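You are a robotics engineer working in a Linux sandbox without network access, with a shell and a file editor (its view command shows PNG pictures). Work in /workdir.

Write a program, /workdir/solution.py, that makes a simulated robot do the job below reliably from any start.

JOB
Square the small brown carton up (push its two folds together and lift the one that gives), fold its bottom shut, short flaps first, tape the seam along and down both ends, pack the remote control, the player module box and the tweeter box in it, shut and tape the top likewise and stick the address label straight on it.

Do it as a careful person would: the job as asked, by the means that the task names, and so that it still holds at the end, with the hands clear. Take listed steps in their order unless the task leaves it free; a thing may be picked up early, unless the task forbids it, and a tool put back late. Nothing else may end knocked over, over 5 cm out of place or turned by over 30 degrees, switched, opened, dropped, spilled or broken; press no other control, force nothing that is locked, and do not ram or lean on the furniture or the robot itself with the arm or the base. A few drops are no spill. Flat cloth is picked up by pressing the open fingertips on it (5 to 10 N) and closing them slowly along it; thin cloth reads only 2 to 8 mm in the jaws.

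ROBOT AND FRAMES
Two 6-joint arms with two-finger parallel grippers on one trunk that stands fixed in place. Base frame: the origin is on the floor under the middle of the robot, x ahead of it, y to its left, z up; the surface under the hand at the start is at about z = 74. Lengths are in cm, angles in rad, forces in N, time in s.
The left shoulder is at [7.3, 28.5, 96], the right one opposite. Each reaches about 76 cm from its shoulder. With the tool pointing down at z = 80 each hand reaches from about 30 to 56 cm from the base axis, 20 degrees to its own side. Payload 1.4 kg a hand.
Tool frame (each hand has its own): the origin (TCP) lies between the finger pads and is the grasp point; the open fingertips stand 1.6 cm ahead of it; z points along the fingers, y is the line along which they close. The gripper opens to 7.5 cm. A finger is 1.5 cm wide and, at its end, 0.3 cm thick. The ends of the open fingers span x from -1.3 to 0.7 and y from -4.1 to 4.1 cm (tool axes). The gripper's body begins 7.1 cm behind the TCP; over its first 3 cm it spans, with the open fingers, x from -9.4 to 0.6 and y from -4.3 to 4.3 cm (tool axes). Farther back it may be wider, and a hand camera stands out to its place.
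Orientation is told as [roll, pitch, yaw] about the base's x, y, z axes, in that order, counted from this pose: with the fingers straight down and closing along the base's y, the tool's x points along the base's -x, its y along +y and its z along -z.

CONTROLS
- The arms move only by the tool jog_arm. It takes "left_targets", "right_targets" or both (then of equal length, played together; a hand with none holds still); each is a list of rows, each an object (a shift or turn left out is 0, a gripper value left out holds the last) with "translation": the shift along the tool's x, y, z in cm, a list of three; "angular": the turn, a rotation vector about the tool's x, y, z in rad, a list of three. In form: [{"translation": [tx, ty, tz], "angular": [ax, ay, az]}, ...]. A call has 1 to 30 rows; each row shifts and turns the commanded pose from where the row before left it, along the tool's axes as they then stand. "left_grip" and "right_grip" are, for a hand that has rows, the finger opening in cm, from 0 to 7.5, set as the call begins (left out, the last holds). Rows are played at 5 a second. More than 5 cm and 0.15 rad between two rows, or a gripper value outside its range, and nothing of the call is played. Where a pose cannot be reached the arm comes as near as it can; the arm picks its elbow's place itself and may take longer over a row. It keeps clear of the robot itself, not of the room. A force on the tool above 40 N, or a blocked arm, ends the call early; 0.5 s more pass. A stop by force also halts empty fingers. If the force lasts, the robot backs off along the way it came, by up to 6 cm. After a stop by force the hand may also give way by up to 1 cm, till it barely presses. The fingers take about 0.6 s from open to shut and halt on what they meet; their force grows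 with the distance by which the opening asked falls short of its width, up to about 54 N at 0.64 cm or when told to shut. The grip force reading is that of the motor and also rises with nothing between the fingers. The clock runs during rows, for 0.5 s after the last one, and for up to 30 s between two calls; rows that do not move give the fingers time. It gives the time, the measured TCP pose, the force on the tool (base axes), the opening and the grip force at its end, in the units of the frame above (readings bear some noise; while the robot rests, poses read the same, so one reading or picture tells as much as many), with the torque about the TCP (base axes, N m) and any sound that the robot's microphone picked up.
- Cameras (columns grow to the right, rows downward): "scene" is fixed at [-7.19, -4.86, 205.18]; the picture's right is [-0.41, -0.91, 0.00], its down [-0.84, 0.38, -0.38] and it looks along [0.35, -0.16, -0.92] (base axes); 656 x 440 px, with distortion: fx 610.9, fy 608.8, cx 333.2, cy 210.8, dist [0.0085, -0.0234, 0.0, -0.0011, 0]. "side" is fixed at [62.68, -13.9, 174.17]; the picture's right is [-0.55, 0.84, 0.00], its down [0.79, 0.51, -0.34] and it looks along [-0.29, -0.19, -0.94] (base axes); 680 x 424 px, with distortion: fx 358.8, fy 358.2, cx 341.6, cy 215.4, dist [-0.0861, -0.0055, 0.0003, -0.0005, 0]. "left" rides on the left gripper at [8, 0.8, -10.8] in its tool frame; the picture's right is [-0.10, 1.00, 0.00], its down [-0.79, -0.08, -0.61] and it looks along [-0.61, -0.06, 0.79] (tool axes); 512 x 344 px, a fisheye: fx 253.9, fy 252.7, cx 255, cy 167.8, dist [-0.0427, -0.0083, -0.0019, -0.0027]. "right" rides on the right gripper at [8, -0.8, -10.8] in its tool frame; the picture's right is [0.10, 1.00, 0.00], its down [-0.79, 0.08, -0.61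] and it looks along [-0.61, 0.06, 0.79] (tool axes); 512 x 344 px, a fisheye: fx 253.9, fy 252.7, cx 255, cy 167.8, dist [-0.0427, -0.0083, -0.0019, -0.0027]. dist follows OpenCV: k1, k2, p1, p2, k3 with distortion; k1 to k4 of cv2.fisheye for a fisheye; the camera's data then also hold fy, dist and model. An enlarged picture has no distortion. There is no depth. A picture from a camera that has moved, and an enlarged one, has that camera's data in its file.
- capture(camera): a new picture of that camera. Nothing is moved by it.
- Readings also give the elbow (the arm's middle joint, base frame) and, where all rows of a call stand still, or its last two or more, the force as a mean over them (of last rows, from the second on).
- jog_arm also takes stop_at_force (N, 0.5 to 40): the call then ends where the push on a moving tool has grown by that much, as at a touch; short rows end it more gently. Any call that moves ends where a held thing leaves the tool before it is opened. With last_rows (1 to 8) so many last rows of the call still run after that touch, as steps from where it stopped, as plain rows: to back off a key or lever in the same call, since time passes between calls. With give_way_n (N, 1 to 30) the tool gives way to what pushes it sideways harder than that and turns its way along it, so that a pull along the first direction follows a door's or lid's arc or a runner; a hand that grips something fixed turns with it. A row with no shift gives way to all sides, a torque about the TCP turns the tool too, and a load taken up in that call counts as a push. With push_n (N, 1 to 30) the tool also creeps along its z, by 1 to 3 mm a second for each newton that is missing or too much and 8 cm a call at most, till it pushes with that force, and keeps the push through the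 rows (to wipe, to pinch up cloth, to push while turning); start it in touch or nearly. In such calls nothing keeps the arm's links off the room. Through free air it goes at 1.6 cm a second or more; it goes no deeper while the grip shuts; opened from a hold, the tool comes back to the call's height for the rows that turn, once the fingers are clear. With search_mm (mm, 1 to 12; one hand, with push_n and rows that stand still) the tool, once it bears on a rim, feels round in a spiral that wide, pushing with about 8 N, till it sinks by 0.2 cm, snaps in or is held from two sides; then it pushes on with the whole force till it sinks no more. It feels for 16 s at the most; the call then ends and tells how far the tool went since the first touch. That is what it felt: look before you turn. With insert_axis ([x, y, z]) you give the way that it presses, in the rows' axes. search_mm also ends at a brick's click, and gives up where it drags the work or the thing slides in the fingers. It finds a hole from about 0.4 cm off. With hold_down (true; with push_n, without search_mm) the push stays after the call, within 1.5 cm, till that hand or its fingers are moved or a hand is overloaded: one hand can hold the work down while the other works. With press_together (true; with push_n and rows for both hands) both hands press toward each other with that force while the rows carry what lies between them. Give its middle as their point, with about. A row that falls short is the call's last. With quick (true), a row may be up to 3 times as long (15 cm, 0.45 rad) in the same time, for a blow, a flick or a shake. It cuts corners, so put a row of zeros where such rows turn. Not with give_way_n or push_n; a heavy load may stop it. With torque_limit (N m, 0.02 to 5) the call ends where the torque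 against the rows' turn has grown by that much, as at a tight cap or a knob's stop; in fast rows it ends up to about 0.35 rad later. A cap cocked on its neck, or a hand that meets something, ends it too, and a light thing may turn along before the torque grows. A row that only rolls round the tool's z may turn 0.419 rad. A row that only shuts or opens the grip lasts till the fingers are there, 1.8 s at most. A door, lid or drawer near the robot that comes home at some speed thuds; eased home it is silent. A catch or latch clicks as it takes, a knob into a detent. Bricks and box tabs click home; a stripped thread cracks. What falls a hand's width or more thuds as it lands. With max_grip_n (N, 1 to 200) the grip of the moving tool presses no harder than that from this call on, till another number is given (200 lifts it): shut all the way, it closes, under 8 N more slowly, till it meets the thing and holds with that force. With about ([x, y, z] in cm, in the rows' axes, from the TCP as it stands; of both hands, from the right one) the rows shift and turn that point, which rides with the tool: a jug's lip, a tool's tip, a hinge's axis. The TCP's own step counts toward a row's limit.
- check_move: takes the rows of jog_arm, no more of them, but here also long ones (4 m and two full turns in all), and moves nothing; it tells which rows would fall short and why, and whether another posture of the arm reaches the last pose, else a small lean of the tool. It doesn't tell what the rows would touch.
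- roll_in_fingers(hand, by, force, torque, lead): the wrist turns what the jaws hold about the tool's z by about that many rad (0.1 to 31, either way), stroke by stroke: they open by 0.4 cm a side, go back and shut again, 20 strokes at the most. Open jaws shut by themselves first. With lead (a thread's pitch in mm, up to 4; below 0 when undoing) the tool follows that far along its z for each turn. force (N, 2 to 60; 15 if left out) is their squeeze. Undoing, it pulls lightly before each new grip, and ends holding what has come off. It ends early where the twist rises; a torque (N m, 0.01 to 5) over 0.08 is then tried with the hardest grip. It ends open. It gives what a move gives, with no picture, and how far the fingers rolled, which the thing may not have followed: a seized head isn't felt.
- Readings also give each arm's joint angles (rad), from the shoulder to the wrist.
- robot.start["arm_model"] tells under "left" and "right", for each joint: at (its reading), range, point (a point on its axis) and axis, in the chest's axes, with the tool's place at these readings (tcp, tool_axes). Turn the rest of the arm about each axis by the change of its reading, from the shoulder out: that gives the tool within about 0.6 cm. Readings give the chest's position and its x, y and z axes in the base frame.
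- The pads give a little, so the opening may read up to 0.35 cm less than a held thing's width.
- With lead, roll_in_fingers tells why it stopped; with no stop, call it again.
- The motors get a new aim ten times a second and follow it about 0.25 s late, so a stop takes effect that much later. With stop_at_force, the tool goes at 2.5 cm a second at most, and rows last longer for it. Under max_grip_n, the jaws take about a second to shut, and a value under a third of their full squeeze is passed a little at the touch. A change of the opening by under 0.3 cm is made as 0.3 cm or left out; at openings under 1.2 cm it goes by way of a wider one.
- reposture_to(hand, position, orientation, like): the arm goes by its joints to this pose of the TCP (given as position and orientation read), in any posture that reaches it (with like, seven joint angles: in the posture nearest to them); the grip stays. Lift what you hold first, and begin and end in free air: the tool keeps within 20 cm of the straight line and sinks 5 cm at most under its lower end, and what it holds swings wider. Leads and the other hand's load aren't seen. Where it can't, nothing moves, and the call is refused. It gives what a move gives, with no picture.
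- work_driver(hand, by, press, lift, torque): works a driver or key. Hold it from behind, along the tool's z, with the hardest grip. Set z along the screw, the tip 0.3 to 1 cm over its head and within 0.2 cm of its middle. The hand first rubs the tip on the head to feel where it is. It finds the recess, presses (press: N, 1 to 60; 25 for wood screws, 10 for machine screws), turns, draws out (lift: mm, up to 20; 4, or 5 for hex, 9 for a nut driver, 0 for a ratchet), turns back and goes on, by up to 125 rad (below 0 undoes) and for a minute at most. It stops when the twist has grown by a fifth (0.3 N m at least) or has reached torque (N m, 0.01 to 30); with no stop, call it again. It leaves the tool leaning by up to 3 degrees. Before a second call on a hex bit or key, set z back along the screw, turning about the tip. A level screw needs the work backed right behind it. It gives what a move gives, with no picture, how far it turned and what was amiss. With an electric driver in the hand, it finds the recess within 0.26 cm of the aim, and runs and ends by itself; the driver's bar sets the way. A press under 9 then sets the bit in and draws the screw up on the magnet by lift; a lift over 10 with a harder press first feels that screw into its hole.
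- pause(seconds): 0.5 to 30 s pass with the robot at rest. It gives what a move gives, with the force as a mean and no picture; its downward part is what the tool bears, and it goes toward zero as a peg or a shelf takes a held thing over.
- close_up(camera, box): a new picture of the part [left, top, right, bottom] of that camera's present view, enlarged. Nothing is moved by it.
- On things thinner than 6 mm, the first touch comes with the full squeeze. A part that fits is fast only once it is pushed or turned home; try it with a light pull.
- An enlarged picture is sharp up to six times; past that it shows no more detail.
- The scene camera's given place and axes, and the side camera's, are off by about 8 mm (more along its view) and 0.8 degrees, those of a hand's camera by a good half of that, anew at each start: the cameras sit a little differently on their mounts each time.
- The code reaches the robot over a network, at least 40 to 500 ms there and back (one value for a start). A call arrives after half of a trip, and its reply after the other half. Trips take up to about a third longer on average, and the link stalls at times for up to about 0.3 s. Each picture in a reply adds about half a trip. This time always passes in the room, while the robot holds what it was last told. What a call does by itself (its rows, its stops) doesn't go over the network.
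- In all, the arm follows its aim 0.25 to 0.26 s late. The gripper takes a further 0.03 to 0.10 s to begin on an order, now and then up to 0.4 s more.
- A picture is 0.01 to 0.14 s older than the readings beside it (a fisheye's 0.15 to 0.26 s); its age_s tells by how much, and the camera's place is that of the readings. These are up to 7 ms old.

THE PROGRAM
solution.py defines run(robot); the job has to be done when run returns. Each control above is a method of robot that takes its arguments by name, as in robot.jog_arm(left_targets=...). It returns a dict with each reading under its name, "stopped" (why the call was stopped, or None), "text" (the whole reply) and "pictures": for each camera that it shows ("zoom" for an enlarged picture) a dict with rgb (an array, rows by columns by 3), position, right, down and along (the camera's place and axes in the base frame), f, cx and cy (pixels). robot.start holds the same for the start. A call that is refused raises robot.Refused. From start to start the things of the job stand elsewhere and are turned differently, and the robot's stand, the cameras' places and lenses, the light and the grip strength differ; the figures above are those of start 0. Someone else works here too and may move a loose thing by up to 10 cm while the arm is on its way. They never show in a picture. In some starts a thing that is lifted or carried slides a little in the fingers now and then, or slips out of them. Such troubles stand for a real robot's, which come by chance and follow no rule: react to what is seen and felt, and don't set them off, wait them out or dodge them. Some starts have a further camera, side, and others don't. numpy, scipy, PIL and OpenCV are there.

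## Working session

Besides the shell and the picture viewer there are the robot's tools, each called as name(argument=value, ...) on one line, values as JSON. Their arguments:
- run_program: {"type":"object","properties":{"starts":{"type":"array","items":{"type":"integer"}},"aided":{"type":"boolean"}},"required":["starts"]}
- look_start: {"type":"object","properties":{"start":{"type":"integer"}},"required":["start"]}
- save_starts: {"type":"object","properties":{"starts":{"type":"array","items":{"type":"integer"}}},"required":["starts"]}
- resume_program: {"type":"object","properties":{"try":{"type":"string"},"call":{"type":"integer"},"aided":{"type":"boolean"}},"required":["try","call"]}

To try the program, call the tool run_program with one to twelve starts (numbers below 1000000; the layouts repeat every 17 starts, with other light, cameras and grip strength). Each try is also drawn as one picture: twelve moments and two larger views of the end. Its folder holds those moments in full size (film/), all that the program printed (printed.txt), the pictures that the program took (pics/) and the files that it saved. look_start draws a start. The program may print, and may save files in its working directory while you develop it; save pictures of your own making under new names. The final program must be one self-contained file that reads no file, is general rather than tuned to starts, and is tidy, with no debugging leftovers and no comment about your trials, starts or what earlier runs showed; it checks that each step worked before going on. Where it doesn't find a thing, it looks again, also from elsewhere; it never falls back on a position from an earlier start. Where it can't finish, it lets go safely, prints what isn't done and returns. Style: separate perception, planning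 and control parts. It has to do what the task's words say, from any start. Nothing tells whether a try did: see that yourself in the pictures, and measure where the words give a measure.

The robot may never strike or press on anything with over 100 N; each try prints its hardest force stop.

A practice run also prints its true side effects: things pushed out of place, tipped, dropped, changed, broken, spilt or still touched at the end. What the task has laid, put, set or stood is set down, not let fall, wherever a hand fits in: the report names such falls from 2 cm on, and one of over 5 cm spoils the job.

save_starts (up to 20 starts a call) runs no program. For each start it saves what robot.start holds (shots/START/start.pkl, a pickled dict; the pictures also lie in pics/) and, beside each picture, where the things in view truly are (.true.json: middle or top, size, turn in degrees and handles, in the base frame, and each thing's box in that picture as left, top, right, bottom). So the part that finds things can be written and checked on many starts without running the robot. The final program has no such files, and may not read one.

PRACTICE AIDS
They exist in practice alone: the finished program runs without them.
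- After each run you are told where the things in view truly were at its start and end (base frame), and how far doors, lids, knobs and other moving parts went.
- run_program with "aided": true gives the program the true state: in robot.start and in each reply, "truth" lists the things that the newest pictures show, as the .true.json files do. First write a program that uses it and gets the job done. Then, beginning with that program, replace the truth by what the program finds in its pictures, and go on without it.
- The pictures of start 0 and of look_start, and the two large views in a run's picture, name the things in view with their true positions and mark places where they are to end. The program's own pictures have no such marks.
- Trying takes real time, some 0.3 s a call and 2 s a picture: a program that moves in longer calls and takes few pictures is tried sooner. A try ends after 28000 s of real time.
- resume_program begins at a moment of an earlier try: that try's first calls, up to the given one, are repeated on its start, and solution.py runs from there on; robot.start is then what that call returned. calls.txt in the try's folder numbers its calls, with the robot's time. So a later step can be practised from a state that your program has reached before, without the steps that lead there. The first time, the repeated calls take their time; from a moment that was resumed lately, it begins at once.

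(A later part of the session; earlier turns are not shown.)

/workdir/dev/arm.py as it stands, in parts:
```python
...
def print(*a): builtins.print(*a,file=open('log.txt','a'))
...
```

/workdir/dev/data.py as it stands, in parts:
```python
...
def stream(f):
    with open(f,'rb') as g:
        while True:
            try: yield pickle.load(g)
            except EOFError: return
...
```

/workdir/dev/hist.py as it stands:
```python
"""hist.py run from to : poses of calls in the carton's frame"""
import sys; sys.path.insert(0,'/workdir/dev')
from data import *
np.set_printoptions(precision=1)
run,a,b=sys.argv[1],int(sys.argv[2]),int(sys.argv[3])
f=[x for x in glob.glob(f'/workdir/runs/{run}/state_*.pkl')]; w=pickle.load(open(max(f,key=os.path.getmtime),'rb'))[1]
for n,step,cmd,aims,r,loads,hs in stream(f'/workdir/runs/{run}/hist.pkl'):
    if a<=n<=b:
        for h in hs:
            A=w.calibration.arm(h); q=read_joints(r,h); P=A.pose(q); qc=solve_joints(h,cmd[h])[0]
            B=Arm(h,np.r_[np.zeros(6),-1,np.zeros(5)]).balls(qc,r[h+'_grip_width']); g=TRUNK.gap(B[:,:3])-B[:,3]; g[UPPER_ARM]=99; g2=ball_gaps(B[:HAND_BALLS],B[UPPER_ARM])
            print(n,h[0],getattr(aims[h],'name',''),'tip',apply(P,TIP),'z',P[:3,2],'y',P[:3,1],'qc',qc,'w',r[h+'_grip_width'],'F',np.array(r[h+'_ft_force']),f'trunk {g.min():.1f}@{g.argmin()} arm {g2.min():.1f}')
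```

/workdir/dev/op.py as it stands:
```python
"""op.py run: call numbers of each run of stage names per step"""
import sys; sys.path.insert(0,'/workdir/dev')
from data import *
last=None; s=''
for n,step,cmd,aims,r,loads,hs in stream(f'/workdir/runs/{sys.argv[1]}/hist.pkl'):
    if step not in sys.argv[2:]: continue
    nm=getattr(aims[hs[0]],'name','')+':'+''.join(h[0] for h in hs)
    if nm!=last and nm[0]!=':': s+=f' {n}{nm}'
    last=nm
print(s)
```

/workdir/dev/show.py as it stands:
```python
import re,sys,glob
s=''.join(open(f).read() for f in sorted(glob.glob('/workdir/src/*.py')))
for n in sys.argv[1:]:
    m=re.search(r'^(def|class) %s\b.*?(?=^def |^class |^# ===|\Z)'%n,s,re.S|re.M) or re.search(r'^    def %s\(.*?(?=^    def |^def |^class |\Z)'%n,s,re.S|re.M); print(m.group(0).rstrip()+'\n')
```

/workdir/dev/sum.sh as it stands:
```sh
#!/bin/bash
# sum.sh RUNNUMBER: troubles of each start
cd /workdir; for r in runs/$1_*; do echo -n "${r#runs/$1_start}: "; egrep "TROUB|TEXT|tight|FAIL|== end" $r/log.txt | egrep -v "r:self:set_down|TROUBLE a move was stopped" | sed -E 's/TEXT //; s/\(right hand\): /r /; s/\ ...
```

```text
truly, at the start (base frame, cm): remote control middle [55.9, -9.8, 74.9], turned -47.0 degrees; small brown carton inside top [43.1, -30.1, 81.3], turned -144.0 degrees; player module box middle [51.8, -1.0, 75.4], turned 76.0 degrees; tweeter box middle [69.8, -5.8, 75.8], turned -41.0 degrees; address label middle [60.3, -17.1, 81.5], turned -156.0 degrees; small brown carton back bottom flap middle [29.3, -34.8, 75.1], turned to 0.0 degrees (shut 90.0, open 0.0); small brown carton right bottom flap middle [27.1, -36.9, 74.4], turned to -0.0 degrees (shut 90.0, open 0.0); small brown carton back wall middle [34.2, -41.7, 75.1], turned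 to 178.0 degrees (shut 90.0, open 0.0); small brown carton right wall middle [31.7, -43.4, 74.4], turned to 2.0 degrees (shut 90.0, open 0.0); small brown carton front bottom flap middle [40.7, -26.7, 74.2], turned to 0.0 degrees (shut 90.0, open 0.0); small brown carton back top flap middle [39.0, -48.5, 75.1], turned to 0.0 degrees (shut 90.0, open 0.0); small brown carton right top flap middle [36.4, -49.9, 74.4], turned to -0.0 degrees (shut 90.0, open 0.0); small brown carton left bottom flap middle [43.4, -25.3, 74.8], turned to 0.0 degrees (shut 90.0, open 0.0); small brown carton left wall middle [48.0, -31.8, 74.8], turned to 2.0 degrees (shut 90.0, open 0.0); small brown carton front top flap middle [50.4, -40.3, 74.2], turned to 0.0 degrees (shut 90.0, open 0.0); small brown carton left top flap middle [52.7, -38.3, 74.8], turned to 0.0 degrees (shut 90.0, open 0.0)
truly, at the end (base frame, cm): small brown carton middle [45.0, -22.7, 79.0], turned -96.0 degrees; address label middle [34.4, -21.6, 84.0], turned 175.0 degrees; small brown carton back top flap middle [34.3, -21.5, 83.8], turned to 90.3 degrees (shut 90.0, open 0.0); small brown carton right top flap middle [37.1, -28.5, 83.4], turned to 90.0 degrees (shut 90.0, open 0.0); small brown carton front top flap middle [41.5, -22.3, 83.8], turned to 90.3 degrees (shut 90.0, open 0.0); small brown carton back wall middle [30.7, -21.1, 79.0], turned to 90.1 degrees (shut 90.0, open 0.0); small brown carton left top flap middle [38.6, -15.3, 83.4], turned to 90.0 degrees (shut 90.0, open 0.0); small brown carton right wall middle [36.7, -32.0, 79.0], turned to 89.9 degrees (shut 90.0, open 0.0); small brown carton left wall middle [39.0, -11.8, 79.0], turned to 89.9 degrees (shut 90.0, open 0.0); small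 brown carton back bottom flap middle [34.3, -21.5, 74.2], turned to 90.0 degrees (shut 90.0, open 0.0); label feeder middle [61.6, -20.1, 77.7], turned -156.0 degrees; red tape gun middle [9.7, -55.6, 76.9], turned -11.0 degrees
truly, parts that move: small brown carton back bottom flap turns from 90 (shut) to 0 (open) degrees: 0 at the start, -11 to 90.3 on the way, 90 at the end; small brown carton right bottom flap turns from 90 (shut) to 0 (open) degrees: -0 at the start, -0.9 to 115.5 on the way, 89.7 at the end; small brown carton back wall turns from 90 (shut) to 0 (open) degrees: 178 at the start, 45 to 178 on the way, 90.1 at the end; small brown carton right wall turns from 90 (shut) to 0 (open) degrees: 2 at the start, 2 to 135 on the way, 89.9 at the end; small brown carton front bottom flap turns from 90 (shut) to 0 (open) degrees: 0 at the start, -0.4 to 90.4 on the way, 90 at the end; small brown carton back top flap turns from 90 (shut) to 0 (open) degrees: 0 at the start, -10.9 to 90.4 on the way, 90.3 at the end; small brown carton right top flap turns from 90 (shut) to 0 (open) degrees: -0 at the start, -0 to 106.6 on the way, 90 at the end; small brown carton left bottom flap turns from 90 (shut) to 0 (open) degrees: 0 at the start, 0 to 130 on the way, 89.7 at the end

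start 330: the program ran to its end; ended at 1203 s after 947 calls; force stops 0; side effects: pk carton right is still touched; pk carton left top is still touched; pk carton right top is still touched; picture: runs/084_start330/film.png
truly, at the start (base frame, cm): small brown carton middle [23.8, -21.7, 74.2], turned -123.0 degrees; remote control middle [48.5, -17.2, 74.9], turned -143.0 degrees; small brown carton inside top [20.3, -19.4, 81.3], turned -123.0 degrees; player module box middle [49.4, 7.7, 75.4], turned -43.0 degrees; tweeter box middle [33.3, -6.3, 75.8], turned 35.0 degrees; address label middle [52.7, -6.1, 81.5], turned -136.0 degrees; small brown carton front top flap middle [30.9, -26.3, 74.2], turned to 0.0 degrees (shut 90.0, open 0.0); small brown carton left top flap middle [32.2, -23.6, 74.8], turned to 0.0 degrees (shut 90.0, open 0.0); small brown carton back top flap middle [23.2, -38.0, 75.1], turned to 0.0 degrees (shut 90.0, open 0.0); small brown carton left wall middle [25.5, -19.2, 74.8], turned to 2.0 degrees (shut 90.0, open 0.0); small brown carton back wall middle [16.2, -33.5, 75.1], turned to 178.0 degrees (shut 90.0, open 0.0); carton leaflet middle [50.6, -45.7, 87.3], turned -127.0 degrees; small brown carton left bottom flap middle [18.8, -14.9, 74.8], turned to 0.0 degrees (shut 90.0, open 0.0); small brown carton front bottom flap middle [16.8, -17.2, 74.2], turned to 0.0 degrees (shut 90.0, open 0.0); small brown carton back bottom flap middle [9.2, -28.9, 75.1], turned to 0.0 degrees (shut 90.0, open 0.0); label feeder middle [55.0, -8.5, 77.7], turned -136.0 degrees
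truly, at the end (base frame, cm): small brown carton middle [27.7, -20.6, 80.0], turned 85.0 degrees; remote control middle [36.7, -22.4, 76.6], turned 173.0 degrees; small brown carton inside top [34.7, -21.6, 75.7], turned 85.0 degrees; player module box middle [32.1, -20.0, 77.0], turned 77.0 degrees; tweeter box middle [36.6, -26.1, 79.6], turned -95.0 degrees; address label middle [52.7, -6.1, 81.5], turned -136.0 degrees; small brown carton left top flap middle [34.2, -30.5, 88.6], turned to 2.7 degrees (shut 90.0, open 0.0); small brown carton right wall middle [35.8, -11.1, 79.1], turned to 89.4 degrees (shut 90.0, open 0.0); small brown carton right top flap middle [36.0, -10.6, 87.1], turned to 2.5 degrees (shut 90.0, open 0.0); small brown carton right bottom flap middle [35.4, -14.9, 74.9], turned to 89.7 degrees (shut 90.0, open 0.0); small brown carton left wall middle [33.9, -31.3, 80.6], turned to 89.4 degrees (shut 90.0, open 0.0); small brown carton front top flap middle [28.1, -20.0, 88.4], turned to 3.0 degrees (shut 90.0, open 0.0); small brown carton front bottom flap middle [31.1, -21.3, 75.1], turned to 90.0 degrees (shut 90.0, open 0.0); small brown carton left bottom flap middle [34.1, -28.1, 75.9], turned to 89.7 degrees (shut 90.0, open 0.0); small brown carton back top flap middle [42.2, -21.2, 88.1], turned to 0.4 degrees (shut 90.0, open 0.0); small brown carton back bottom flap middle [38.3, -21.8, 75.0], turned to 90.0 degrees (shut 90.0, open 0.0)
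truly, parts that move: small brown carton front top flap turns from 90 (shut) to 0 (open) degrees: 0 at the start, 0 to 14.3 on the way, 3 at the end; small brown carton left top flap turns from 90 (shut) to 0 (open) degrees: 0 at the start, 0 to 10.4 on the way, 2.7 at the end; small brown carton back top flap turns from 90 (shut) to 0 (open) degrees: 0 at the start, -11.7 to 2.3 on the way, 0.4 at the end; small brown carton left wall turns from 90 (shut) to 0 (open) degrees: 2 at the start, 2 to 135 on the way, 89.4 at the end; small brown carton back wall turns from 90 (shut) to 0 (open) degrees: 178 at the start, 45 to 178 on the way, 90.6 at the end; small brown carton left bottom flap turns from 90 (shut) to 0 (open) degrees: 0 at the start, -9 to 127.9 on the way, 89.7 at the end; small brown carton front bottom flap turns from 90 (shut) to 0 (open) degrees: 0 at the start, -0.5 to 90.4 on the way, 90 at the end; small brown carton back bottom flap turns from 90 (shut) to 0 (open) degrees: 0 at the start, -11.1 to 90.3 on the way, 90 at the end

start 331: the program ran to its end; ended at 1735 s after 1020 calls; force stops 0; side effects: none; picture: runs/084_start331/film.png
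truly, at the start (base frame, cm): remote control middle [42.3, 6.7, 74.9], turned 12.0 degrees; small brown carton inside top [33.4, -24.7, 81.3], turned -150.0 degrees; player module box middle [31.7, -5.5, 75.4], turned -50.0 degrees; tweeter box middle [48.3, -6.5, 75.8], turned -124.0 degrees; address label middle [56.2, -11.2, 81.5], turned -117.0 degrees; small brown carton left wall middle [38.1, -26.9, 74.8], turned to 2.0 degrees (shut 90.0, open 0.0); small brown carton left top flap middle [42.0, -33.8, 74.8], turned to 0.0 degrees (shut 90.0, open 0.0); small brown carton front top flap middle [39.6, -35.7, 74.2], turned to 0.0 degrees (shut 90.0, open 0.0); small brown carton left bottom flap middle [34.1, -19.9, 74.8], turned to 0.0 degrees (shut 90.0, open 0.0); small brown carton front bottom flap middle [31.3, -21.1, 74.2], turned to 0.0 degrees (shut 90.0, open 0.0); small brown carton back wall middle [23.3, -35.3, 75.1], turned to 178.0 degrees (shut 90.0, open 0.0); small brown carton back top flap middle [27.5, -42.6, 75.1], turned to 0.0 degrees (shut 90.0, open 0.0); small brown carton back bottom flap middle [19.2, -28.0, 75.1], turned to 0.0 degrees (shut 90.0, open 0.0); small brown carton right wall middle [20.7, -36.8, 74.4], turned to 2.0 degrees (shut 90.0, open 0.0); small brown carton right top flap middle [24.7, -43.7, 74.4], turned to -0.0 degrees (shut 90.0, open 0.0); small brown carton right bottom flap middle [16.7, -29.9, 74.4], turned to -0.0 degrees (shut 90.0, open 0.0)
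truly, at the end (base frame, cm): small brown carton middle [42.6, -14.4, 79.0], turned -90.0 degrees; address label middle [39.4, -14.1, 84.0], turned -180.0 degrees; small brown carton back top flap middle [31.8, -14.5, 83.8], turned to 90.3 degrees (shut 90.0, open 0.0); small brown carton right top flap middle [35.4, -21.0, 83.4], turned to 90.0 degrees (shut 90.0, open 0.0); small brown carton front top flap middle [39.1, -14.3, 83.8], turned to 90.3 degrees (shut 90.0, open 0.0); small brown carton back wall middle [28.3, -14.5, 79.0], turned to 90.8 degrees (shut 90.0, open 0.0); small brown carton left top flap middle [35.5, -7.8, 83.4], turned to 90.0 degrees (shut 90.0, open 0.0); small brown carton right wall middle [35.4, -24.6, 79.0], turned to 89.2 degrees (shut 90.0, open 0.0); small brown carton back bottom flap middle [31.8, -14.5, 74.2], turned to 90.0 degrees (shut 90.0, open 0.0); small brown carton left wall middle [35.5, -4.2, 79.0], turned to 89.2 degrees (shut 90.0, open 0.0); small brown carton front bottom flap middle [39.1, -14.3, 74.2], turned to 90.0 degrees (shut 90.0, open 0.0); label feeder middle [59.1, -12.7, 77.7], turned -117.0 degrees
truly, parts that move: small brown carton left wall turns from 90 (shut) to 0 (open) degrees: 2 at the start, 2 to 135 on the way, 89.2 at the end; small brown carton left top flap turns from 90 (shut) to 0 (open) degrees: 0 at the start, 0 to 106.9 on the way, 90 at the end; small brown carton front top flap turns from 90 (shut) to 0 (open) degrees: 0 at the start, -1.5 to 90.4 on the way, 90.3 at the end; small brown carton left bottom flap turns from 90 (shut) to 0 (open) degrees: 0 at the start, -0.9 to 126.4 on the way, 89.7 at the end; small brown carton front bottom flap turns from 90 (shut) to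 0 (open) degrees: 0 at the start, -1.5 to 90.4 on the way, 90 at the end; small brown carton back wall turns from 90 (shut) to 0 (open) degrees: 178 at the start, 45 to 178 on the way, 90.8 at the end; small brown carton back top flap turns from 90 (shut) to 0 (open) degrees: 0 at the start, -11.9 to 90.4 on the way, 90.3 at the end; small brown carton back bottom flap turns from 90 (shut) to 0 (open) degrees: 0 at the start, -10.7 to 90.4 on the way, 90 at the end

start 338: the program ran to its end; ended at 1750 s after 1230 calls; force stops 0; side effects: none; picture: runs/084_start338/film.png
truly, at the start (base frame, cm): small brown carton middle [25.0, -25.4, 74.2], turned -127.0 degrees; remote control middle [37.1, -13.5, 74.9], turned -136.0 degrees; small brown carton inside top [21.7, -22.8, 81.3], turned -127.0 degrees; player module box middle [29.7, -3.7, 75.4], turned -137.0 degrees; tweeter box middle [42.3, -5.2, 75.8], turned -125.0 degrees; address label middle [49.8, -10.9, 81.5], turned -142.0 degrees; small brown carton front top flap middle [31.7, -30.4, 74.2], turned to 0.0 degrees (shut 90.0, open 0.0); small brown carton left top flap middle [33.2, -27.8, 74.8], turned to 0.0 degrees (shut 90.0, open 0.0); small brown carton back top flap middle [23.3, -41.6, 75.1], turned to 0.0 degrees (shut 90.0, open 0.0); small brown carton left bottom flap middle [20.5, -18.2, 74.8], turned to 0.0 degrees (shut 90.0, open 0.0); small brown carton left wall middle [26.8, -23.0, 74.8], turned to 2.0 degrees (shut 90.0, open 0.0); small brown carton back wall middle [16.6, -36.6, 75.1], turned to 178.0 degrees (shut 90.0, open 0.0); small brown carton front bottom flap middle [18.3, -20.3, 74.2], turned to 0.0 degrees (shut 90.0, open 0.0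); carton leaflet middle [31.6, -58.6, 87.3], turned -139.0 degrees; small brown carton back bottom flap middle [9.9, -31.5, 75.1], turned to 0.0 degrees (shut 90.0, open 0.0); label feeder middle [51.8, -13.5, 77.7], turned -142.0 degrees
truly, at the end (base frame, cm): small brown carton middle [41.6, -24.1, 79.0], turned -93.0 degrees; address label middle [31.1, -23.5, 84.0], turned 178.0 degrees; small brown carton back top flap middle [30.8, -23.8, 83.8], turned to 90.3 degrees (shut 90.0, open 0.0); small brown carton right top flap middle [34.0, -30.5, 83.4], turned to 90.0 degrees (shut 90.0, open 0.0); small brown carton back wall middle [27.3, -23.6, 79.0], turned to 91.2 degrees (shut 90.0, open 0.0); small brown carton left top flap middle [34.9, -17.3, 83.4], turned to 90.0 degrees (shut 90.0, open 0.0); small brown carton front top flap middle [38.1, -23.9, 83.8], turned to 90.3 degrees (shut 90.0, open 0.0); small brown carton right wall middle [33.9, -34.0, 79.0], turned to 88.8 degrees (shut 90.0, open 0.0); small brown carton left wall middle [35.0, -13.7, 79.0], turned to 88.8 degrees (shut 90.0, open 0.0); carton leaflet middle [31.6, -58.6, 87.3], turned -139.0 degrees; label feeder middle [52.5, -12.6, 77.7], turned -148.0 degrees; red tape gun middle [-5.5, -50.8, 76.9], turned 8.0 degrees
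truly, parts that move: small brown carton front top flap turns from 90 (shut) to 0 (open) degrees: 0 at the start, -1 to 90.4 on the way, 90.3 at the end; small brown carton left top flap turns from 90 (shut) to 0 (open) degrees: 0 at the start, -3 to 123 on the way, 90 at the end; small brown carton back top flap turns from 90 (shut) to 0 (open) degrees: 0 at the start, -9.1 to 90.4 on the way, 90.3 at the end; small brown carton left bottom flap turns from 90 (shut) to 0 (open) degrees: 0 at the start, 0 to 131.6 on the way, 89.7 at the end; small brown carton left wall turns from 90 (shut) to 0 (open) degrees: 2 at the start, 2 to 135 on the way, 88.8 at the end; small brown carton back wall turns from 90 (shut) to 0 (open) degrees: 178 at the start, 45 to 178 on the way, 91.2 at the end; small brown carton front bottom flap turns from 90 (shut) to 0 (open) degrees: 0 at the start, -0.2 to 90.3 on the way, 90 at the end; small brown carton back bottom flap turns from 90 (shut) to 0 (open) degrees: 0 at the start, -7.3 to 90.4 on the way, 90 at the end

start 345: the program ran to its end; ended at 1577 s after 1004 calls; force stops 0; side effects: none; picture: runs/084_start345/film.png
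truly, at the start (base frame, cm): remote control middle [47.7, -1.6, 74.9], turned 30.0 degrees; small brown carton inside top [29.1, -7.1, 81.3], turned -149.0 degrees; player module box middle [47.4, 18.5, 75.4], turned -122.0 degrees; tweeter box middle [51.8, 6.7, 75.8], turned -21.0 degrees; address label middle [66.7, 1.8, 81.5], turned -153.0 degrees; small brown carton left wall middle [33.9, -9.1, 74.8], turned to 2.0 degrees (shut 90.0, open 0.0); small brown carton left top flap middle [38.0, -16.0, 74.8], turned to 0.0 degrees (shut 90.0, open 0.0); small brown carton front top flap middle [35.6, -17.8, 74.2], turned to 0.0 degrees (shut 90.0, open 0.0); small brown carton left bottom flap middle [29.7, -2.3, 74.8], turned to 0.0 degrees (shut 90.0, open 0.0); small brown carton back wall middle [19.3, -17.9, 75.1], turned to 178.0 degrees (shut 90.0, open 0.0); small brown carton front bottom flap middle [27.0, -3.5, 74.2], turned to 0.0 degrees (shut 90.0, open 0.0); small brown carton back top flap middle [23.7, -25.1, 75.1], turned to 0.0 degrees (shut 90.0, open 0.0); small brown carton back bottom flap middle [15.0, -10.7, 75.1], turned to 0.0 degrees (shut 90.0, open 0.0); small brown carton right top flap middle [20.9, -26.3, 74.4], turned to -0.0 degrees (shut 90.0, open 0.0); carton leaflet middle [50.0, -35.8, 87.3], turned -128.0 degrees; label feeder middle [68.2, -1.1, 77.7], turned -153.0 degrees
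truly, at the end (base frame, cm): small brown carton middle [44.9, -9.4, 79.0], turned -88.0 degrees; address label middle [33.9, -10.0, 84.0], turned -180.0 degrees; small brown carton back top flap middle [34.1, -9.9, 83.8], turned to 90.3 degrees (shut 90.0, open 0.0); small brown carton right top flap middle [37.9, -16.3, 83.4], turned to 90.0 degrees (shut 90.0, open 0.0); small brown carton front top flap middle [41.3, -9.5, 83.8], turned to 90.3 degrees (shut 90.0, open 0.0); small brown carton back wall middle [30.5, -10.0, 79.0], turned to 90.6 degrees (shut 90.0, open 0.0); small brown carton left top flap middle [37.5, -3.1, 83.4], turned to 90.0 degrees (shut 90.0, open 0.0); small brown carton right wall middle [38.0, -19.9, 79.0], turned to 89.4 degrees (shut 90.0, open 0.0); small brown carton back bottom flap middle [34.1, -9.9, 74.2], turned to 90.0 degrees (shut 90.0, open 0.0); small brown carton left wall middle [37.3, 0.5, 79.0], turned to 89.4 degrees (shut 90.0, open 0.0); small brown carton front bottom flap middle [41.3, -9.5, 74.2], turned to 90.0 degrees (shut 90.0, open 0.0); carton leaflet middle [50.0, -35.8, 87.3], turned -128.0 degrees
truly, parts that move: small brown carton left wall turns from 90 (shut) to 0 (open) degrees: 2 at the start, 2 to 135 on the way, 89.4 at the end; small brown carton left top flap turns from 90 (shut) to 0 (open) degrees: 0 at the start, 0 to 117.8 on the way, 90 at the end; small brown carton front top flap turns from 90 (shut) to 0 (open) degrees: 0 at the start, 0 to 90.3 on the way, 90.3 at the end; small brown carton left bottom flap turns from 90 (shut) to 0 (open) degrees: 0 at the start, 0 to 122.7 on the way, 89.7 at the end; small brown carton back wall turns from 90 (shut) to 0 (open) degrees: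 178 at the start, 45 to 178 on the way, 90.6 at the end; small brown carton front bottom flap turns from 90 (shut) to 0 (open) degrees: 0 at the start, -0.1 to 90.4 on the way, 90 at the end; small brown carton back top flap turns from 90 (shut) to 0 (open) degrees: 0 at the start, -11.4 to 90.4 on the way, 90.3 at the end; small brown carton back bottom flap turns from 90 (shut) to 0 (open) degrees: 0 at the start, -10.3 to 90.4 on the way, 90 at the end

start 347: the program ran to its end; ended at 2056 s after 1183 calls; force stops 0; side effects: none; picture: runs/084_start347/film.png
truly, at the start (base frame, cm): small brown carton middle [23.8, -21.7, 74.2], turned -123.0 degrees; remote control middle [48.5, -17.2, 74.9], turned -143.0 degrees; small brown carton inside top [20.3, -19.4, 81.3], turned -123.0 degrees; player module box middle [49.4, 7.7, 75.4], turned -43.0 degrees; tweeter box middle [33.3, -6.3, 75.8], turned 35.0 degrees; address label middle [52.7, -6.1, 81.5], turned -136.0 degrees; small brown carton left top flap middle [32.2, -23.6, 74.8], turned to 0.0 degrees (shut 90.0, open 0.0); small brown carton front top flap middle [30.9, -26.3, 74.2], turned to 0.0 degrees (shut 90.0, open 0.0); carton leaflet middle [50.6, -45.7, 87.3], turned -127.0 degrees; small brown carton back top flap middle [23.2, -38.0, 75.1], turned to 0.0 degrees (shut 90.0, open 0.0); small brown carton left wall middle [25.5, -19.2, 74.8], turned to 2.0 degrees (shut 90.0, open 0.0); small brown carton left bottom flap middle [18.8, -14.9, 74.8], turned to 0.0 degrees (shut 90.0, open 0.0); small brown carton back wall middle [16.2, -33.5, 75.1], turned to 178.0 degrees (shut 90.0, open 0.0); small brown carton front bottom flap middle [16.8, -17.2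, 74.2], turned to 0.0 degrees (shut 90.0, open 0.0); label feeder middle [55.0, -8.5, 77.7], turned -136.0 degrees; small brown carton back bottom flap middle [9.2, -28.9, 75.1], turned to 0.0 degrees (shut 90.0, open 0.0)
truly, at the end (base frame, cm): small brown carton middle [43.2, -22.6, 79.0], turned -93.0 degrees; address label middle [39.2, -22.3, 84.0], turned 172.0 degrees; small brown carton back top flap middle [32.4, -22.0, 83.8], turned to 90.3 degrees (shut 90.0, open 0.0); small brown carton right top flap middle [35.8, -28.8, 83.4], turned to 90.0 degrees (shut 90.0, open 0.0); small brown carton front top flap middle [39.7, -22.4, 83.8], turned to 90.3 degrees (shut 90.0, open 0.0); small brown carton back wall middle [28.9, -21.8, 79.0], turned to 89.7 degrees (shut 90.0, open 0.0); small brown carton left top flap middle [36.4, -15.6, 83.4], turned to 90.0 degrees (shut 90.0, open 0.0); small brown carton right wall middle [35.6, -32.4, 79.0], turned to 90.3 degrees (shut 90.0, open 0.0); small brown carton left wall middle [36.5, -12.0, 79.0], turned to 90.3 degrees (shut 90.0, open 0.0); carton leaflet middle [52.0, -47.3, 87.3], turned -131.0 degrees; red tape gun middle [1.7, -50.2, 76.9], turned -9.0 degrees; label feeder middle [56.2, -5.0, 77.7], turned -161.0 degrees
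truly, parts that move: small brown carton left top flap turns from 90 (shut) to 0 (open) degrees: 0 at the start, 0 to 115.3 on the way, 90 at the end; small brown carton front top flap turns from 90 (shut) to 0 (open) degrees: 0 at the start, -0.8 to 90.4 on the way, 90.3 at the end; small brown carton back top flap turns from 90 (shut) to 0 (open) degrees: 0 at the start, -12.3 to 90.4 on the way, 90.3 at the end; small brown carton left wall turns from 90 (shut) to 0 (open) degrees: 2 at the start, 2 to 135 on the way, 90.3 at the end; small brown carton left bottom flap turns from 90 (shut) to 0 (open) degrees: 0 at the start, -0.2 to 129.4 on the way, 89.7 at the end; small brown carton back wall turns from 90 (shut) to 0 (open) degrees: 178 at the start, 45 to 178 on the way, 89.7 at the end; small brown carton front bottom flap turns from 90 (shut) to 0 (open) degrees: 0 at the start, 0 to 90.4 on the way, 90 at the end; small brown carton back bottom flap turns from 90 (shut) to 0 (open) degrees: 0 at the start, -11.1 to 90.4 on the way, 90 at the end
```

```bash
cd /workdir; dev/sum.sh 084 | sed 's/ pack:[0-9]*//g; s/TROUBLE/T/g' | cut -c1-1000; ls runs/084_start330 | tr '\n' ' '
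```

```text
320: 792 stop 6 r SLIP;1056 == end t=1811 cpu=225;
323: 91 stop 6 r SLIP;197 stop 5 r 40 N;973 == end t=1327 cpu=217;
325: 934 == end t=1806 cpu=216;
326: 960 == end t=1440 cpu=196;
327: 259 T the roller slips off the lid seal:3229 lay_strip:3193 start_strip:3186;1005 stop 13 r SLIP;1069 == end t=1651 cpu=238;
328: 962 == end t=1468 cpu=245;
329: 982 == end t=1331 cpu=204;
330: 743 T a flap does not fold seal:3226 tuck:3058 check_flaps:2707;947 FAIL RuntimeError dev patience persist:3362;
331: 131 tight square carto lift 0.13 r:obst:lower1@34;140 stop 3 r the arm was blocked (hand on something outside);151 tight square carto lift 0.12 r:self:strain7@30;1020 == end t=1733 cpu=250;
338: 199 T the flat carton does not come to its place make_room:2895;548 stop 7 r SLIP;578 T the hands have no room at the tape gun seal:3217 ready_gun:3144 shift_gun:3125 approach:;1230 == end t=1748 cpu=434;
345: 1004 == end t=1576 cpu=250;
347: 128 tight square carto lift -0.99 r:self:lift8@0;142 right: meets the robot's body; short by 2.1 cm;142 T a hand does not reach its aim go_to:2549 travel:2606 follow:2364 _play:2442 _give_up:247;144 right: meets the robot's body; short by 1.5 cm;145 right: meets the robot's body; short by 0.4 cm;146 right: meets the robot's body; short by 1.2 cm;147 right: meets the robot's body; short by 0.4 cm;148 right: meets the robot's body; short by 1.2 cm;149 right: meets the robot's body; short by 1.3 cm;151 left: joint 4 at its end ; short by 1.9 cm;887 T the hands have no room at the carton seal:3229 shut:3105 approach:2524;899 tight seal3 carto slide -1.18 pair/swept;1125 T the hands have no room at the label stick_label:3318 take_label:3277 approach:2524;1136 tight label label reach -0.95 l:obst:peel3@16;1183 == end t=2053 cpu=326;
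calls.txt checks.pkl film film.png fits.pkl held.pkl hist.pkl log.txt obs.pkl pics printed.txt solution.py state_about1.pkl state_fail.pkl state_pack1.pkl state_pack2.pkl state_pack3.pkl state_room.pkl state_seal1.pkl state_seal2.pkl state_seal3.pkl state_square.pkl state_survey.pkl state_up1.pkl state_up2.pkl truth.pkl 
```

```bash
cd /workdir && awk '$1>=560' runs/084_start330/log.txt | grep -v held | cut -c1-110 | head -32; echo ======; awk '$1>=90' runs/084_start347/log.txt | grep -v "held\|meets" | cut -c1-90 | head -60 | tr '\n' ';'
```

```text
561 == pack2 t=800 cpu=154
575 siding play r [49 8] [25 -68] 0s
638 == pack3 t=898 cpu=166
667 see tweet [0.8 0.4 -0.6]
677 see tweet L rest0 [0 0.2 -0.5]
713 == seal3 t=965 cpu=177
743 fit leriscsi 0.39 [0.2 -0.2 0.4] sh90 [4 63 -0 103]
743 flaps [4 4 -0 -2] true [3 3 0 2]
743 TROUBLE a flap does not fold seal:3226 tuck:3058 check_flaps:2707
775 fit leriscsi 0.38 [0.1 -0 0.3] sh90 [4 62 0 103]
775 flaps [4 4 0 -2] true [3 3 0 3]
775 TROUBLE a flap does not fold seal:3226 tuck:3058 check_flaps:2707
807 fit leriscsi 0.38 [0.1 0 0.6] sh90 [3 60 0 103]
807 flaps [3 4 0 -2] true [3 3 0 2]
807 TROUBLE a flap does not fold seal:3226 tuck:3058 check_flaps:2707
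839 fit leriscsi 0.36 [0.1 0 0.3] sh91 [6 65 -1 102]
839 flaps [6 10 -1 -7] true [3 3 0 3]
839 TROUBLE a flap does not fold seal:3226 tuck:3058 check_flaps:2707
883 fit leriscsi 0.40 [0.1 -0 0.6] sh91 [4 64 0 102]
883 flaps [4 4 0 -2] true [3 3 0 2]
883 TROUBLE a flap does not fold seal:3226 tuck:3058 check_flaps:2707
915 fit leriscsi 0.39 [0.1 -0.2 0.2] sh91 [4 62 -1 103]
915 flaps [4 4 -1 -7] true [3 3 0 3]
915 TROUBLE a flap does not fold seal:3226 tuck:3058 check_flaps:2707
947 fit leriscsi 0.38 [0 0 0.9] sh90 [6 63 -1 101]
947 flaps [6 4 -1 -7] true [3 3 0 2]
947 TROUBLE a flap does not fold seal:3226 tuck:3058 check_flaps:2707
947 FAIL RuntimeError dev patience persist:3362
947 == fail t=1202 cpu=241
======
92 displace [1.9 -0.1 0] 0.00;92 displace [1.2 -0.6 0] 0.00;98 == square t=189 cpu=64;128 tight square carto lift -0.99 r:self:lift8@0;141 judge 0.32 0.71 [0 0 0];142 TROUBLE a hand does not reach its aim go_to:2549 travel:2606 follow:2364 _play:2442 _j;151 TEXT left: row 8 (row 8: joint 4 at its end (1 is at the shoulder); short by 1.9 cm an;155 see tweet r moved3 [-0.2 -0 1.7];160 fit leriscsi 0.49 [-0.5 -1 0.7] sh2;170 displace [-0.4 -1.1 0] 0.00;170 displace [0.9 -1.2 0] 0.00;250 judge 0.41 0.42 [0.1 -0.4 0.6];264 == up1 t=512 cpu=150;282 == seal1 t=547 cpu=153;296 see tape [0.3 -0.9 0.1];305 see tape [0 -0.8 1.1];458 done r.rr.rr.s [35.8 -21.8 11.9] y-93 r90 Rw87;458 == about1 t=840 cpu=182;497 == seal2 t=912 cpu=191;510 see tape None;515 see tape [0.6 -0.9 1];573 done r.rr.rr.s [36 -21.9 11.9] y86 r90 Rw87;573 == up2 t=1054 cpu=205;604 == pack1 t=1114 cpu=212;621 see remot [0.2 -1.1 0.3];655 == pack2 t=1185 cpu=221;669 siding play r [49 8] [27 -68] 0s;730 == pack3 t=1299 cpu=233;781 == seal3 t=1369 cpu=242;873 fit leriscsi 0.27 [0 0 0] sh90 [40 85 4 85];873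 fit * leriscsi 0.27 [0 0 0] sh90 [39 85 5 85];887 TROUBLE the hands have no room at the carton seal:3229 shut:3105 approach:2524;899 see tape [-0.4 -1.1 -0.2];899 tight seal3 carto slide -1.18 pair/swept;966 lineup -1.22 true -1.25;993 done r.sr.rr.rrr.s [36 -22.1 5] y83 r-90;993 == about2 t=1720 cpu=293;1033 == seal4 t=1795 cpu=302;1051 see tape [0.4 -0.8 0.8];1059 see tape [0.4 -0.7 1.2];1091 lineup -1.21 true -1.19;1118 done r.sr.rr.rr.rs [36 -22.2 5] y-93 r-90;1118 == label t=1946 cpu=315;1125 see label moved5 [-0.3 -0.1 0.9];1125 TROUBLE the hands have no room at the label stick_label:3318 take_label:3277 approach;1136 tight label label reach -0.95 l:obst:peel3@16;1176 == clear t=2050 cpu=326;1183 == end t=2053 cpu=326;
```

```bash
cd /workdir && python3 - <<'EOF'
import cv2,numpy as np
a=cv2.imread('runs/084_start330/film.png')
cv2.imwrite('tmp/a.png',np.vstack([a[400:600],a[600:1000]]))
EOF
```

```text
(no output)
```

View /workdir/tmp/a.png

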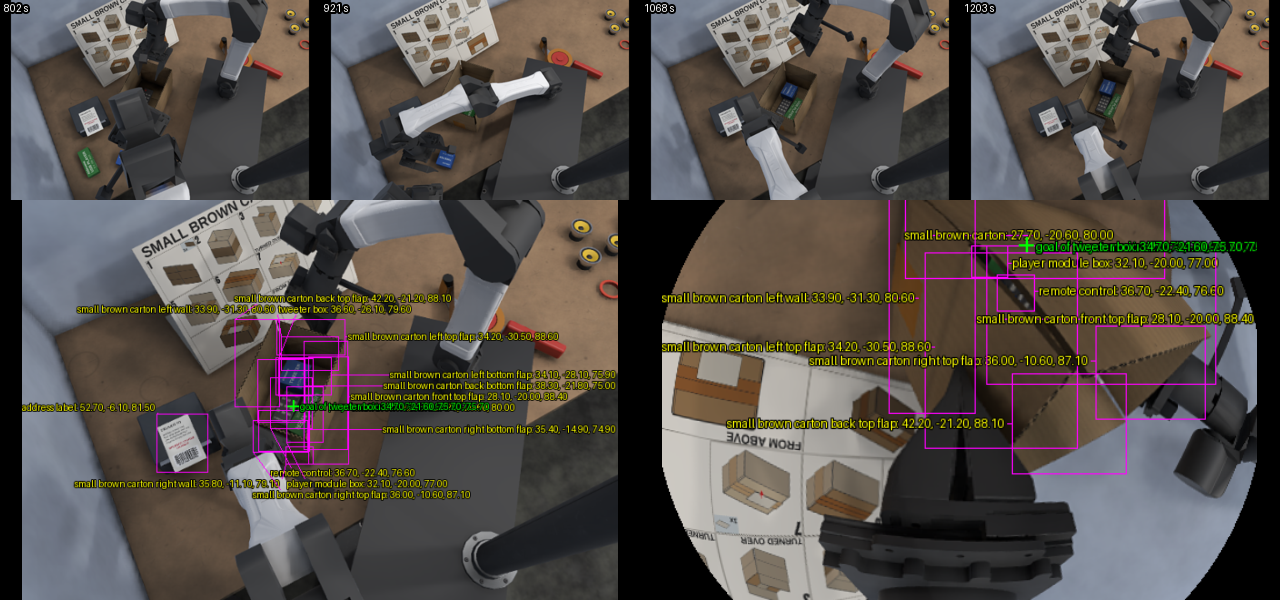

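```bash
cd /workdir && python3 dev/show.py tucking on_flap tuck push; python3 dev/op.py 084_start330 seal3 | cut -c1-300; python3 dev/hist.py 084_start330 734 740 | cut -c1-75,110-140; python3 dev/op.py 084_start347 seal3 | cut -c1-500
```

```text
def tucking(carton):
    """Each hand folds a short flap in. Pushing against each other, the flat fingertips also square the tube."""
    carton = replace(carton, shear=QUARTER)
    tilt, lean = grid(span(0, .5, .1), [.5, .65])
    ways = {}
    for hand, side in SIDE.items():
        def aim(angle, force=0., off=0., radius=4.5):
            angle = max(angle, min(carton.flaps[END[hand]], 1.05))
            return on_flap(carton, END[hand], angle, posture(QUARTER, tilt, side * lean), vec(-side, off, radius), force)

        ways[hand] = Ways(0, -abs(tilt - .2) - abs(lean - .5 - .15 * (side < 0)), carton.boxes().without(4 + LEFT_END, 4 + RIGHT_END),
                          slack=CLOSE_SLACK, ready=[aim(-.3, off=2.5, radius=7)], lower=[aim(-.3, off=1.2), aim(-.3)],
                          fold=[aim(angle, 1) for angle in (.2, .55, .95, 1.4, 1.9)], ease=[aim(1.75, 3)],
                          leave=[aim(1.5), aim(1.05, off=3) if side > 0 else aim(1.5, off=4, radius=1.5)])
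    return ways

def on_flap(carton, flap, angle, postures, place, force=0., point=TIP):
    """A fingertip on a flap at this angle. Its place is along the hinge, off the flap's face, and up the flap."""
    face = carton.hinges()[flap] @ turn(X, -angle)
    normal = rotate(face, -Y)
    pose = touch(apply(face, place * [1, -1, 1]) + CARD / 2 * normal, normal, attitude(carton.foot) @ postures, point)
    return pushing(pose, -force * normal, point)

def tuck(work):
    """Fold the short flaps in. The right hand stays on them; the stages of its plan are returned."""
    arms, world = work.arms, work.world
    short = work.approach('carton', tucking)
    work.play(short, lower=.4)
    arms.push(short['fold'], 4.5)
    work.play(short, ease=.4)
    arms.move({RIGHT: short['leave'][RIGHT]}, .6)
    world.carton = replace(world.carton, shear=QUARTER)
    work.check_flaps({LEFT_END: 1.8, RIGHT_END: 1.08})
    holder = work.plan(holding(world.carton))
    for _ in range(3):
        arms.move(holder['ready'], grips={RIGHT: WIDE_OPEN})
        work.play(holder, fold=.35)
        work.expect({RIGHT_END: QUARTER})
        aside = apply(inverse(world.carton.foot) @ arms.pose(RIGHT), TIP)[0]
        if abs(aside) < .5:
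            break
        displace(holder, RIGHT, at(rotate(world.carton.foot, -aside * X)))
    arms.move({LEFT: short['leave'][LEFT]}, .6)
    world.carton = world.carton.folded({LEFT_END: QUARTER})
    return holder

    def push(self, ways, force):
        """Go through aims whose wrenches are those for one newton, with the force that it takes to keep up with them.

        The force is a first guess. The hands give up where the greatest one does not do.
        """
        for aims in zip(*ways.values()):
            aims = dict(zip(ways, aims))
            for _ in range(4):
                self.move({hand: [Aim(aim.pose, force * aim.wrench)] for hand, aim in aims.items()}, .3)
                lag = -sum(self.miss(hand) @ aim.wrench[:3] for hand, aim in aims.items())
                give = sum(deflection(hand, self.joints(hand), aim.wrench) ** 2 @ JOINT_STIFFNESS for hand, aim in aims.items())
                force = np.clip(force + np.clip(.7 * lag / give, -2, 2), 1, 12)
                if lag < .4 * len(aims):
                    break
            if force == 12 and lag > 1.5:
                return

 729lower:lr 738ease:lr 739leave:r 746leave:l 747leave:r 761lower:lr 770ease:lr 771leave:r 778leave:l 779leave:r 793lower:lr 802ease:lr 803leave:r 810leave:l 811leave:r 825lower:lr 834ease:lr 835leave:r 842leave:l 843leave:r 857touch:lr 858slide:lr 859leave:lr 869lower:lr 878ease:lr 879leave:r 886le
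734 l  tip [ 34.9 -11.2  85.6] z [ 0.2 -0.6 -0.8] y [ 0.2  0.8 -0.5] qc [-0 F [ 3.4 10.3  4.7] trunk 11.3@
734 r  tip [ 33.1 -31.   86.9] z [ 0.3  0.4 -0.9] y [-0.   0.9  0.4] qc [-0 F [  0.1 -16.6   6.3] trunk 4.
735 l  tip [ 34.8 -11.2  85.3] z [ 0.2 -0.5 -0.8] y [ 0.2  0.8 -0.5] qc [-0 F [-0.3 15.   4.2] trunk 9.2@3
735 r  tip [ 33.  -30.9  86.8] z [ 0.3  0.4 -0.9] y [-0.   0.9  0.4] qc [-0 F [ -0.8 -16.9   4.7] trunk 4.
736 l  tip [ 34.8 -11.2  85.2] z [ 0.2 -0.5 -0.8] y [ 0.2  0.8 -0.5] qc [-0 F [ 0.7 14.1  5.4] trunk 9.0@3
736 r  tip [ 33.  -30.9  86.8] z [ 0.3  0.4 -0.9] y [-0.   0.9  0.4] qc [-0 F [  0.5 -16.    6.1] trunk 3.
737 l  tip [ 34.8 -11.2  85.3] z [ 0.2 -0.5 -0.8] y [ 0.2  0.8 -0.5] qc [-0 F [ 1.8 13.7  6.1] trunk 8.9@3
737 r  tip [ 33.  -30.9  86.8] z [ 0.3  0.4 -0.9] y [-0.   0.9  0.4] qc [-0 F [ -2.4 -15.6   5.7] trunk 3.
738 l ease tip [ 35.1 -10.4  79.6] z [ 0.2 -0.5 -0.9] y [ 0.2  0.9 -0.4] qc 0.0 F [-3.7  9.7  0. ] trunk 8
738 r ease tip [ 33.6 -30.7  82.5] z [ 0.3  0.3 -0.9] y [-0.   1.   0.3] qc 0.0 F [ -4.5 -10.8  10.4] trun
739 r leave tip [ 33.1 -31.1  87.6] z [ 0.3  0.4 -0.9] y [-0.   0.9  0.4] qw 0.0 F [-3.  -0.2 -2. ] trunk 
 797lower:lr 803ease:lr 804leave:r 809ready:r 810fold:r 815leave:l 821reach:l 823start:l 824leave:r 825finish:l 831touch:r 847back:lr 848back:l 849leave:l 879ready:lr 880touch:lr 887leave:l 890leave:l 891leave:r 905touch:lr 906slide:lr 907leave:lr 917touch:lr 924leave:l 930lower:l 938press:l 939leave:r 956lift:r 964ready:r 968brace:lr 969press:lr 973climb:r 974press:r 975leave:l 976roll:r 977cut:r 982set_down:r 984leave:r
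```

```bash
cd /workdir && cat > dev/chg.py <<'EOF'
"""chg.py run a b [keys..]: calls at which a thing's true place or angle changed"""
import sys; sys.path.insert(0,'/workdir/dev')
from data import *
run,a,b=sys.argv[1],int(sys.argv[2]),int(sys.argv[3]); keys=sys.argv[4:]
names={n:step+'.'+getattr(aims[hs[0]],'name','')+':'+''.join(h[0] for h in hs) for n,step,cmd,aims,r,loads,hs in stream(f'/workdir/runs/{run}/hist.pkl')}
last={}; out=[]
for n,T in stream(f'/workdir/runs/{run}/truth.pkl'):
    for k,t in T.items():
        if any(x in k for x in keys):
            v=np.array([t['now']]) if 'flap' in k else np.array(t['centre'])
            if k in last and np.abs(v-last[k][0]).max()>(1.5 if 'flap' in k else .6):
                if a<=n<=b: out.append(f"{last[k][1]}>{n} {names[n]} {''.join(w[0] for w in k.split()[-3:])} {' '.join('%.1f'%x for x in v)}")
                last[k]=(v,n)
            else: last[k]=(last.get(k,(v,))[0],n)
print('; '.join(out))
EOF
python3 dev/chg.py 084_start330 480 730 'top flap'; echo; python3 dev/chg.py 084_start347 0 1200 feeder leaflet; echo; python3 dev/chg.py 084_start347 820 910 'right wall'; echo; python3 dev/chg.py 084_start347 98 160 'left wall';python3 dev/op.py 084_start347 square | cut -c1-330; echo; python3 dev/chg.py 084_start327 0 1200 leaflet; python3 dev/chg.py 084_start338 0 1300 feeder; python3 dev/show.py spreading crease shut seal
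```

```text
501>502 up2.reach:l btf -11.7; 502>503 up2.swing:l btf 2.3; 504>505 up2.settle:l btf 0.4; 729>730 seal3.:lr rtf 2.6

110>124 square.lift:lr lf 55.2 -7.6 77.7; 124>125 square.leave:lr lf 55.8 -6.0 77.7; 137>138 square.leave:lr lf 56.1 -5.1 77.7; 879>881 seal3.:lr cl 52.0 -47.2 87.3

833>834 seal3.:lr Crw 36.1 -10.8 79.0; 849>854 seal3.:lr Crw 43.1 -13.7 79.0; 854>859 seal3.:lr Crw 50.1 -18.9 79.0; 859>864 seal3.:lr Crw 47.3 -23.2 79.8; 864>874 seal3.:lr Crw 46.8 -23.0 79.0; 874>879 seal3.ready:lr Crw 48.1 -24.0 80.8; 879>880 seal3.touch:lr Crw 48.9 -24.1 79.0; 905>906 seal3.slide:lr Crw 37.3 -12.0 79.0

106>107 square.pinch:lr Clw 35.4 -20.9 75.8; 108>109 square.lift:lr Clw 31.2 -26.2 75.0; 120>121 square.pinch:lr Clw 31.3 -26.1 75.8; 122>123 square.strain:lr Clw 31.3 -25.6 76.8; 123>124 square.lift:lr Clw 30.7 -26.8 74.9; 133>134 square.pinch:lr Clw 30.5 -25.4 76.2; 135>136 square.strain:lr Clw 30.6 -25.0 77.0; 136>137 square.lift:lr Clw 35.0 -17.9 75.1; 137>138 square.leave:lr Clw 35.3 -14.2 75.6; 138>142 square.:lr Clw 38.7 -9.1 75.2
 106lower:lr 107pinch:lr 108squeeze:lr 109lift:lr 110leave:lr 120lower:lr 121pinch:lr 122squeeze:lr 123strain:lr 124lift:lr 125leave:lr 133lower:lr 134pinch:lr 135squeeze:lr 136strain:lr 137lift:lr 138leave:lr 151leave:l 153leave:r 166ready:lr 169touch:lr 170slide:lr 172leave:lr 184touch:lr 185slide:lr 187leave:lr 199touch:lr 20

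22>554 pack1.:r cl 59.6 -47.5 87.3
215>216 room.leave:lr lf 52.5 -12.6 77.7
def spreading(carton, flaps):
    """From inside, a fingertip of each hand bends one of two opposite flaps outward, so far that it springs back upright."""
    yaw, tilt, lean = grid(span(-.8, .8, .4), span(-.3, .6, .15), [0, .3, .6])
    ways = {}
    for (hand, side), flap in zip(SIDE.items(), flaps):
        postures = attitude(carton.foot) @ posture(QUARTER, tilt, side * lean) @ turn(Z, yaw + side * QUARTER * (flap % 2 == 0))

        def aim(angle, force=0., off=0.):
            face = carton.hinges()[flap] @ turn(X, -angle)
            inward = unit(rotate(face, Y) * [1, 1, 0])
            return pushing(touch(apply(face, vec(0, CARD / 2, FLAP)) + off * inward - 1.8 * Z, inward, postures), -force * inward)

        start = carton.flaps[flap]
        last = -.15 - .5 * np.clip(start, 0, .6)
        ways[hand] = Ways(0, -abs(yaw) - 3 * abs(tilt) - lean, ready=[raised(aim(start, off=1.8).pose, 5)], lower=[aim(start, off=1.8)],
                          bend=[aim(angle, 1) for angle in np.linspace(start, last, 4)[1:]],
                          leave=[aim(0, off=1), raised(aim(0, off=1.5).pose, 5)])
    return ways

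def crease(work, holder=None):
    """Bend the long flaps so far that they stay over the short ones."""
    arms, world = work.arms, work.world
    near = work.approach('carton', creasing, busy=bool(holder))
    work.play(near, reach=.5)
    pinch_flaps(work, CREASE_GRIP, LEFT)
    work.play(near, start=.6)
    if arms.miss(LEFT)[2] > 1.2:
        raise Trouble('the near flap jams on a short one')
    if holder:
        work.play(holder, leave=.6)
    work.play(near, finish=.6)
    world.carton = world.carton.folded({NEAR: CREASED})
    far = work.approach('carton', creasing_far, busy=True)
    work.play(far, touch=.4)
    arms.push(near['brace'] | far['fold'], 5)
    arms.move(near['back'] | far['leave'], .5)
    arms.grip({LEFT: 2.5})
    work.play(near, leave=.6)
    seen = work.check_flaps(dict(enumerate(RESTING_FLAPS[3])))
    world.carton = world.carton.folded({FAR: seen[FAR]})

def shut(work):
    """Fold the long flaps flat. The left hand stays on them; the stages of its plan are returned."""
    arms, world, far = work.arms, work.world, None
    if world.carton.flaps[FAR] < NEARLY_SHUT:
        far = work.approach('carton', closing_far)
        work.play(far, touch=.4)
        arms.push(far['fold'], 4)
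        arms.move({LEFT: far['leave'][LEFT]})
        world.carton = world.carton.folded({FAR: QUARTER})
    lid = work.approach('carton', pressing, busy=bool(far))
    work.play(lid, lower=.5)
    if world.carton.flaps[NEAR] < NEARLY_SHUT:
        arms.push(lid['fold'], 4.5)
    work.play(lid, press=.5)
    if norm(arms.miss(LEFT)[:2]) > 2.5 or not .1 < arms.miss(LEFT)[2] < 2:
        raise Trouble('the long flaps do not lie flat')
    if far:
        arms.move({RIGHT: far['leave'][RIGHT]}, .7)
    work.check_flaps(dict(enumerate(SHUT)))
    return lid

def seal(work):
    """Shut the upper mouth, from whatever state it is in, and tape the half of the seam that is on the right."""
    world = work.world
    for _ in range(4):
        work.foresee(world.carton, *(world.carton.folded(dict(enumerate(flaps))) for flaps in RESTING_FLAPS))
        world.carton = read_flaps(world, work.judge())
        taped = is_taped(work)
        if not taped or reaches_into(world, GUN, work_zone(work.spot)):
            ready_gun(work)
        if taped:
            return
        if max(world.carton.flaps[:4]) < .3 and min(world.carton.flaps[4:]) < NEARLY_SHUT:
            true_up(work)
        else:
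            centre(work)
        if world.carton.flaps[NEAR] < .3 or min(world.carton.flaps[flap] for flap in SHORT_FLAPS) < 1.22:
            spread(work, LONG_FLAPS)
            crease(work, tuck(work))
        elif world.carton.flaps[NEAR] < .7 and world.carton.flaps[FAR] < .2:
            crease(work)
        lay_strip(work, shut(work))
    raise Trouble('the tape does not stick all along')
```

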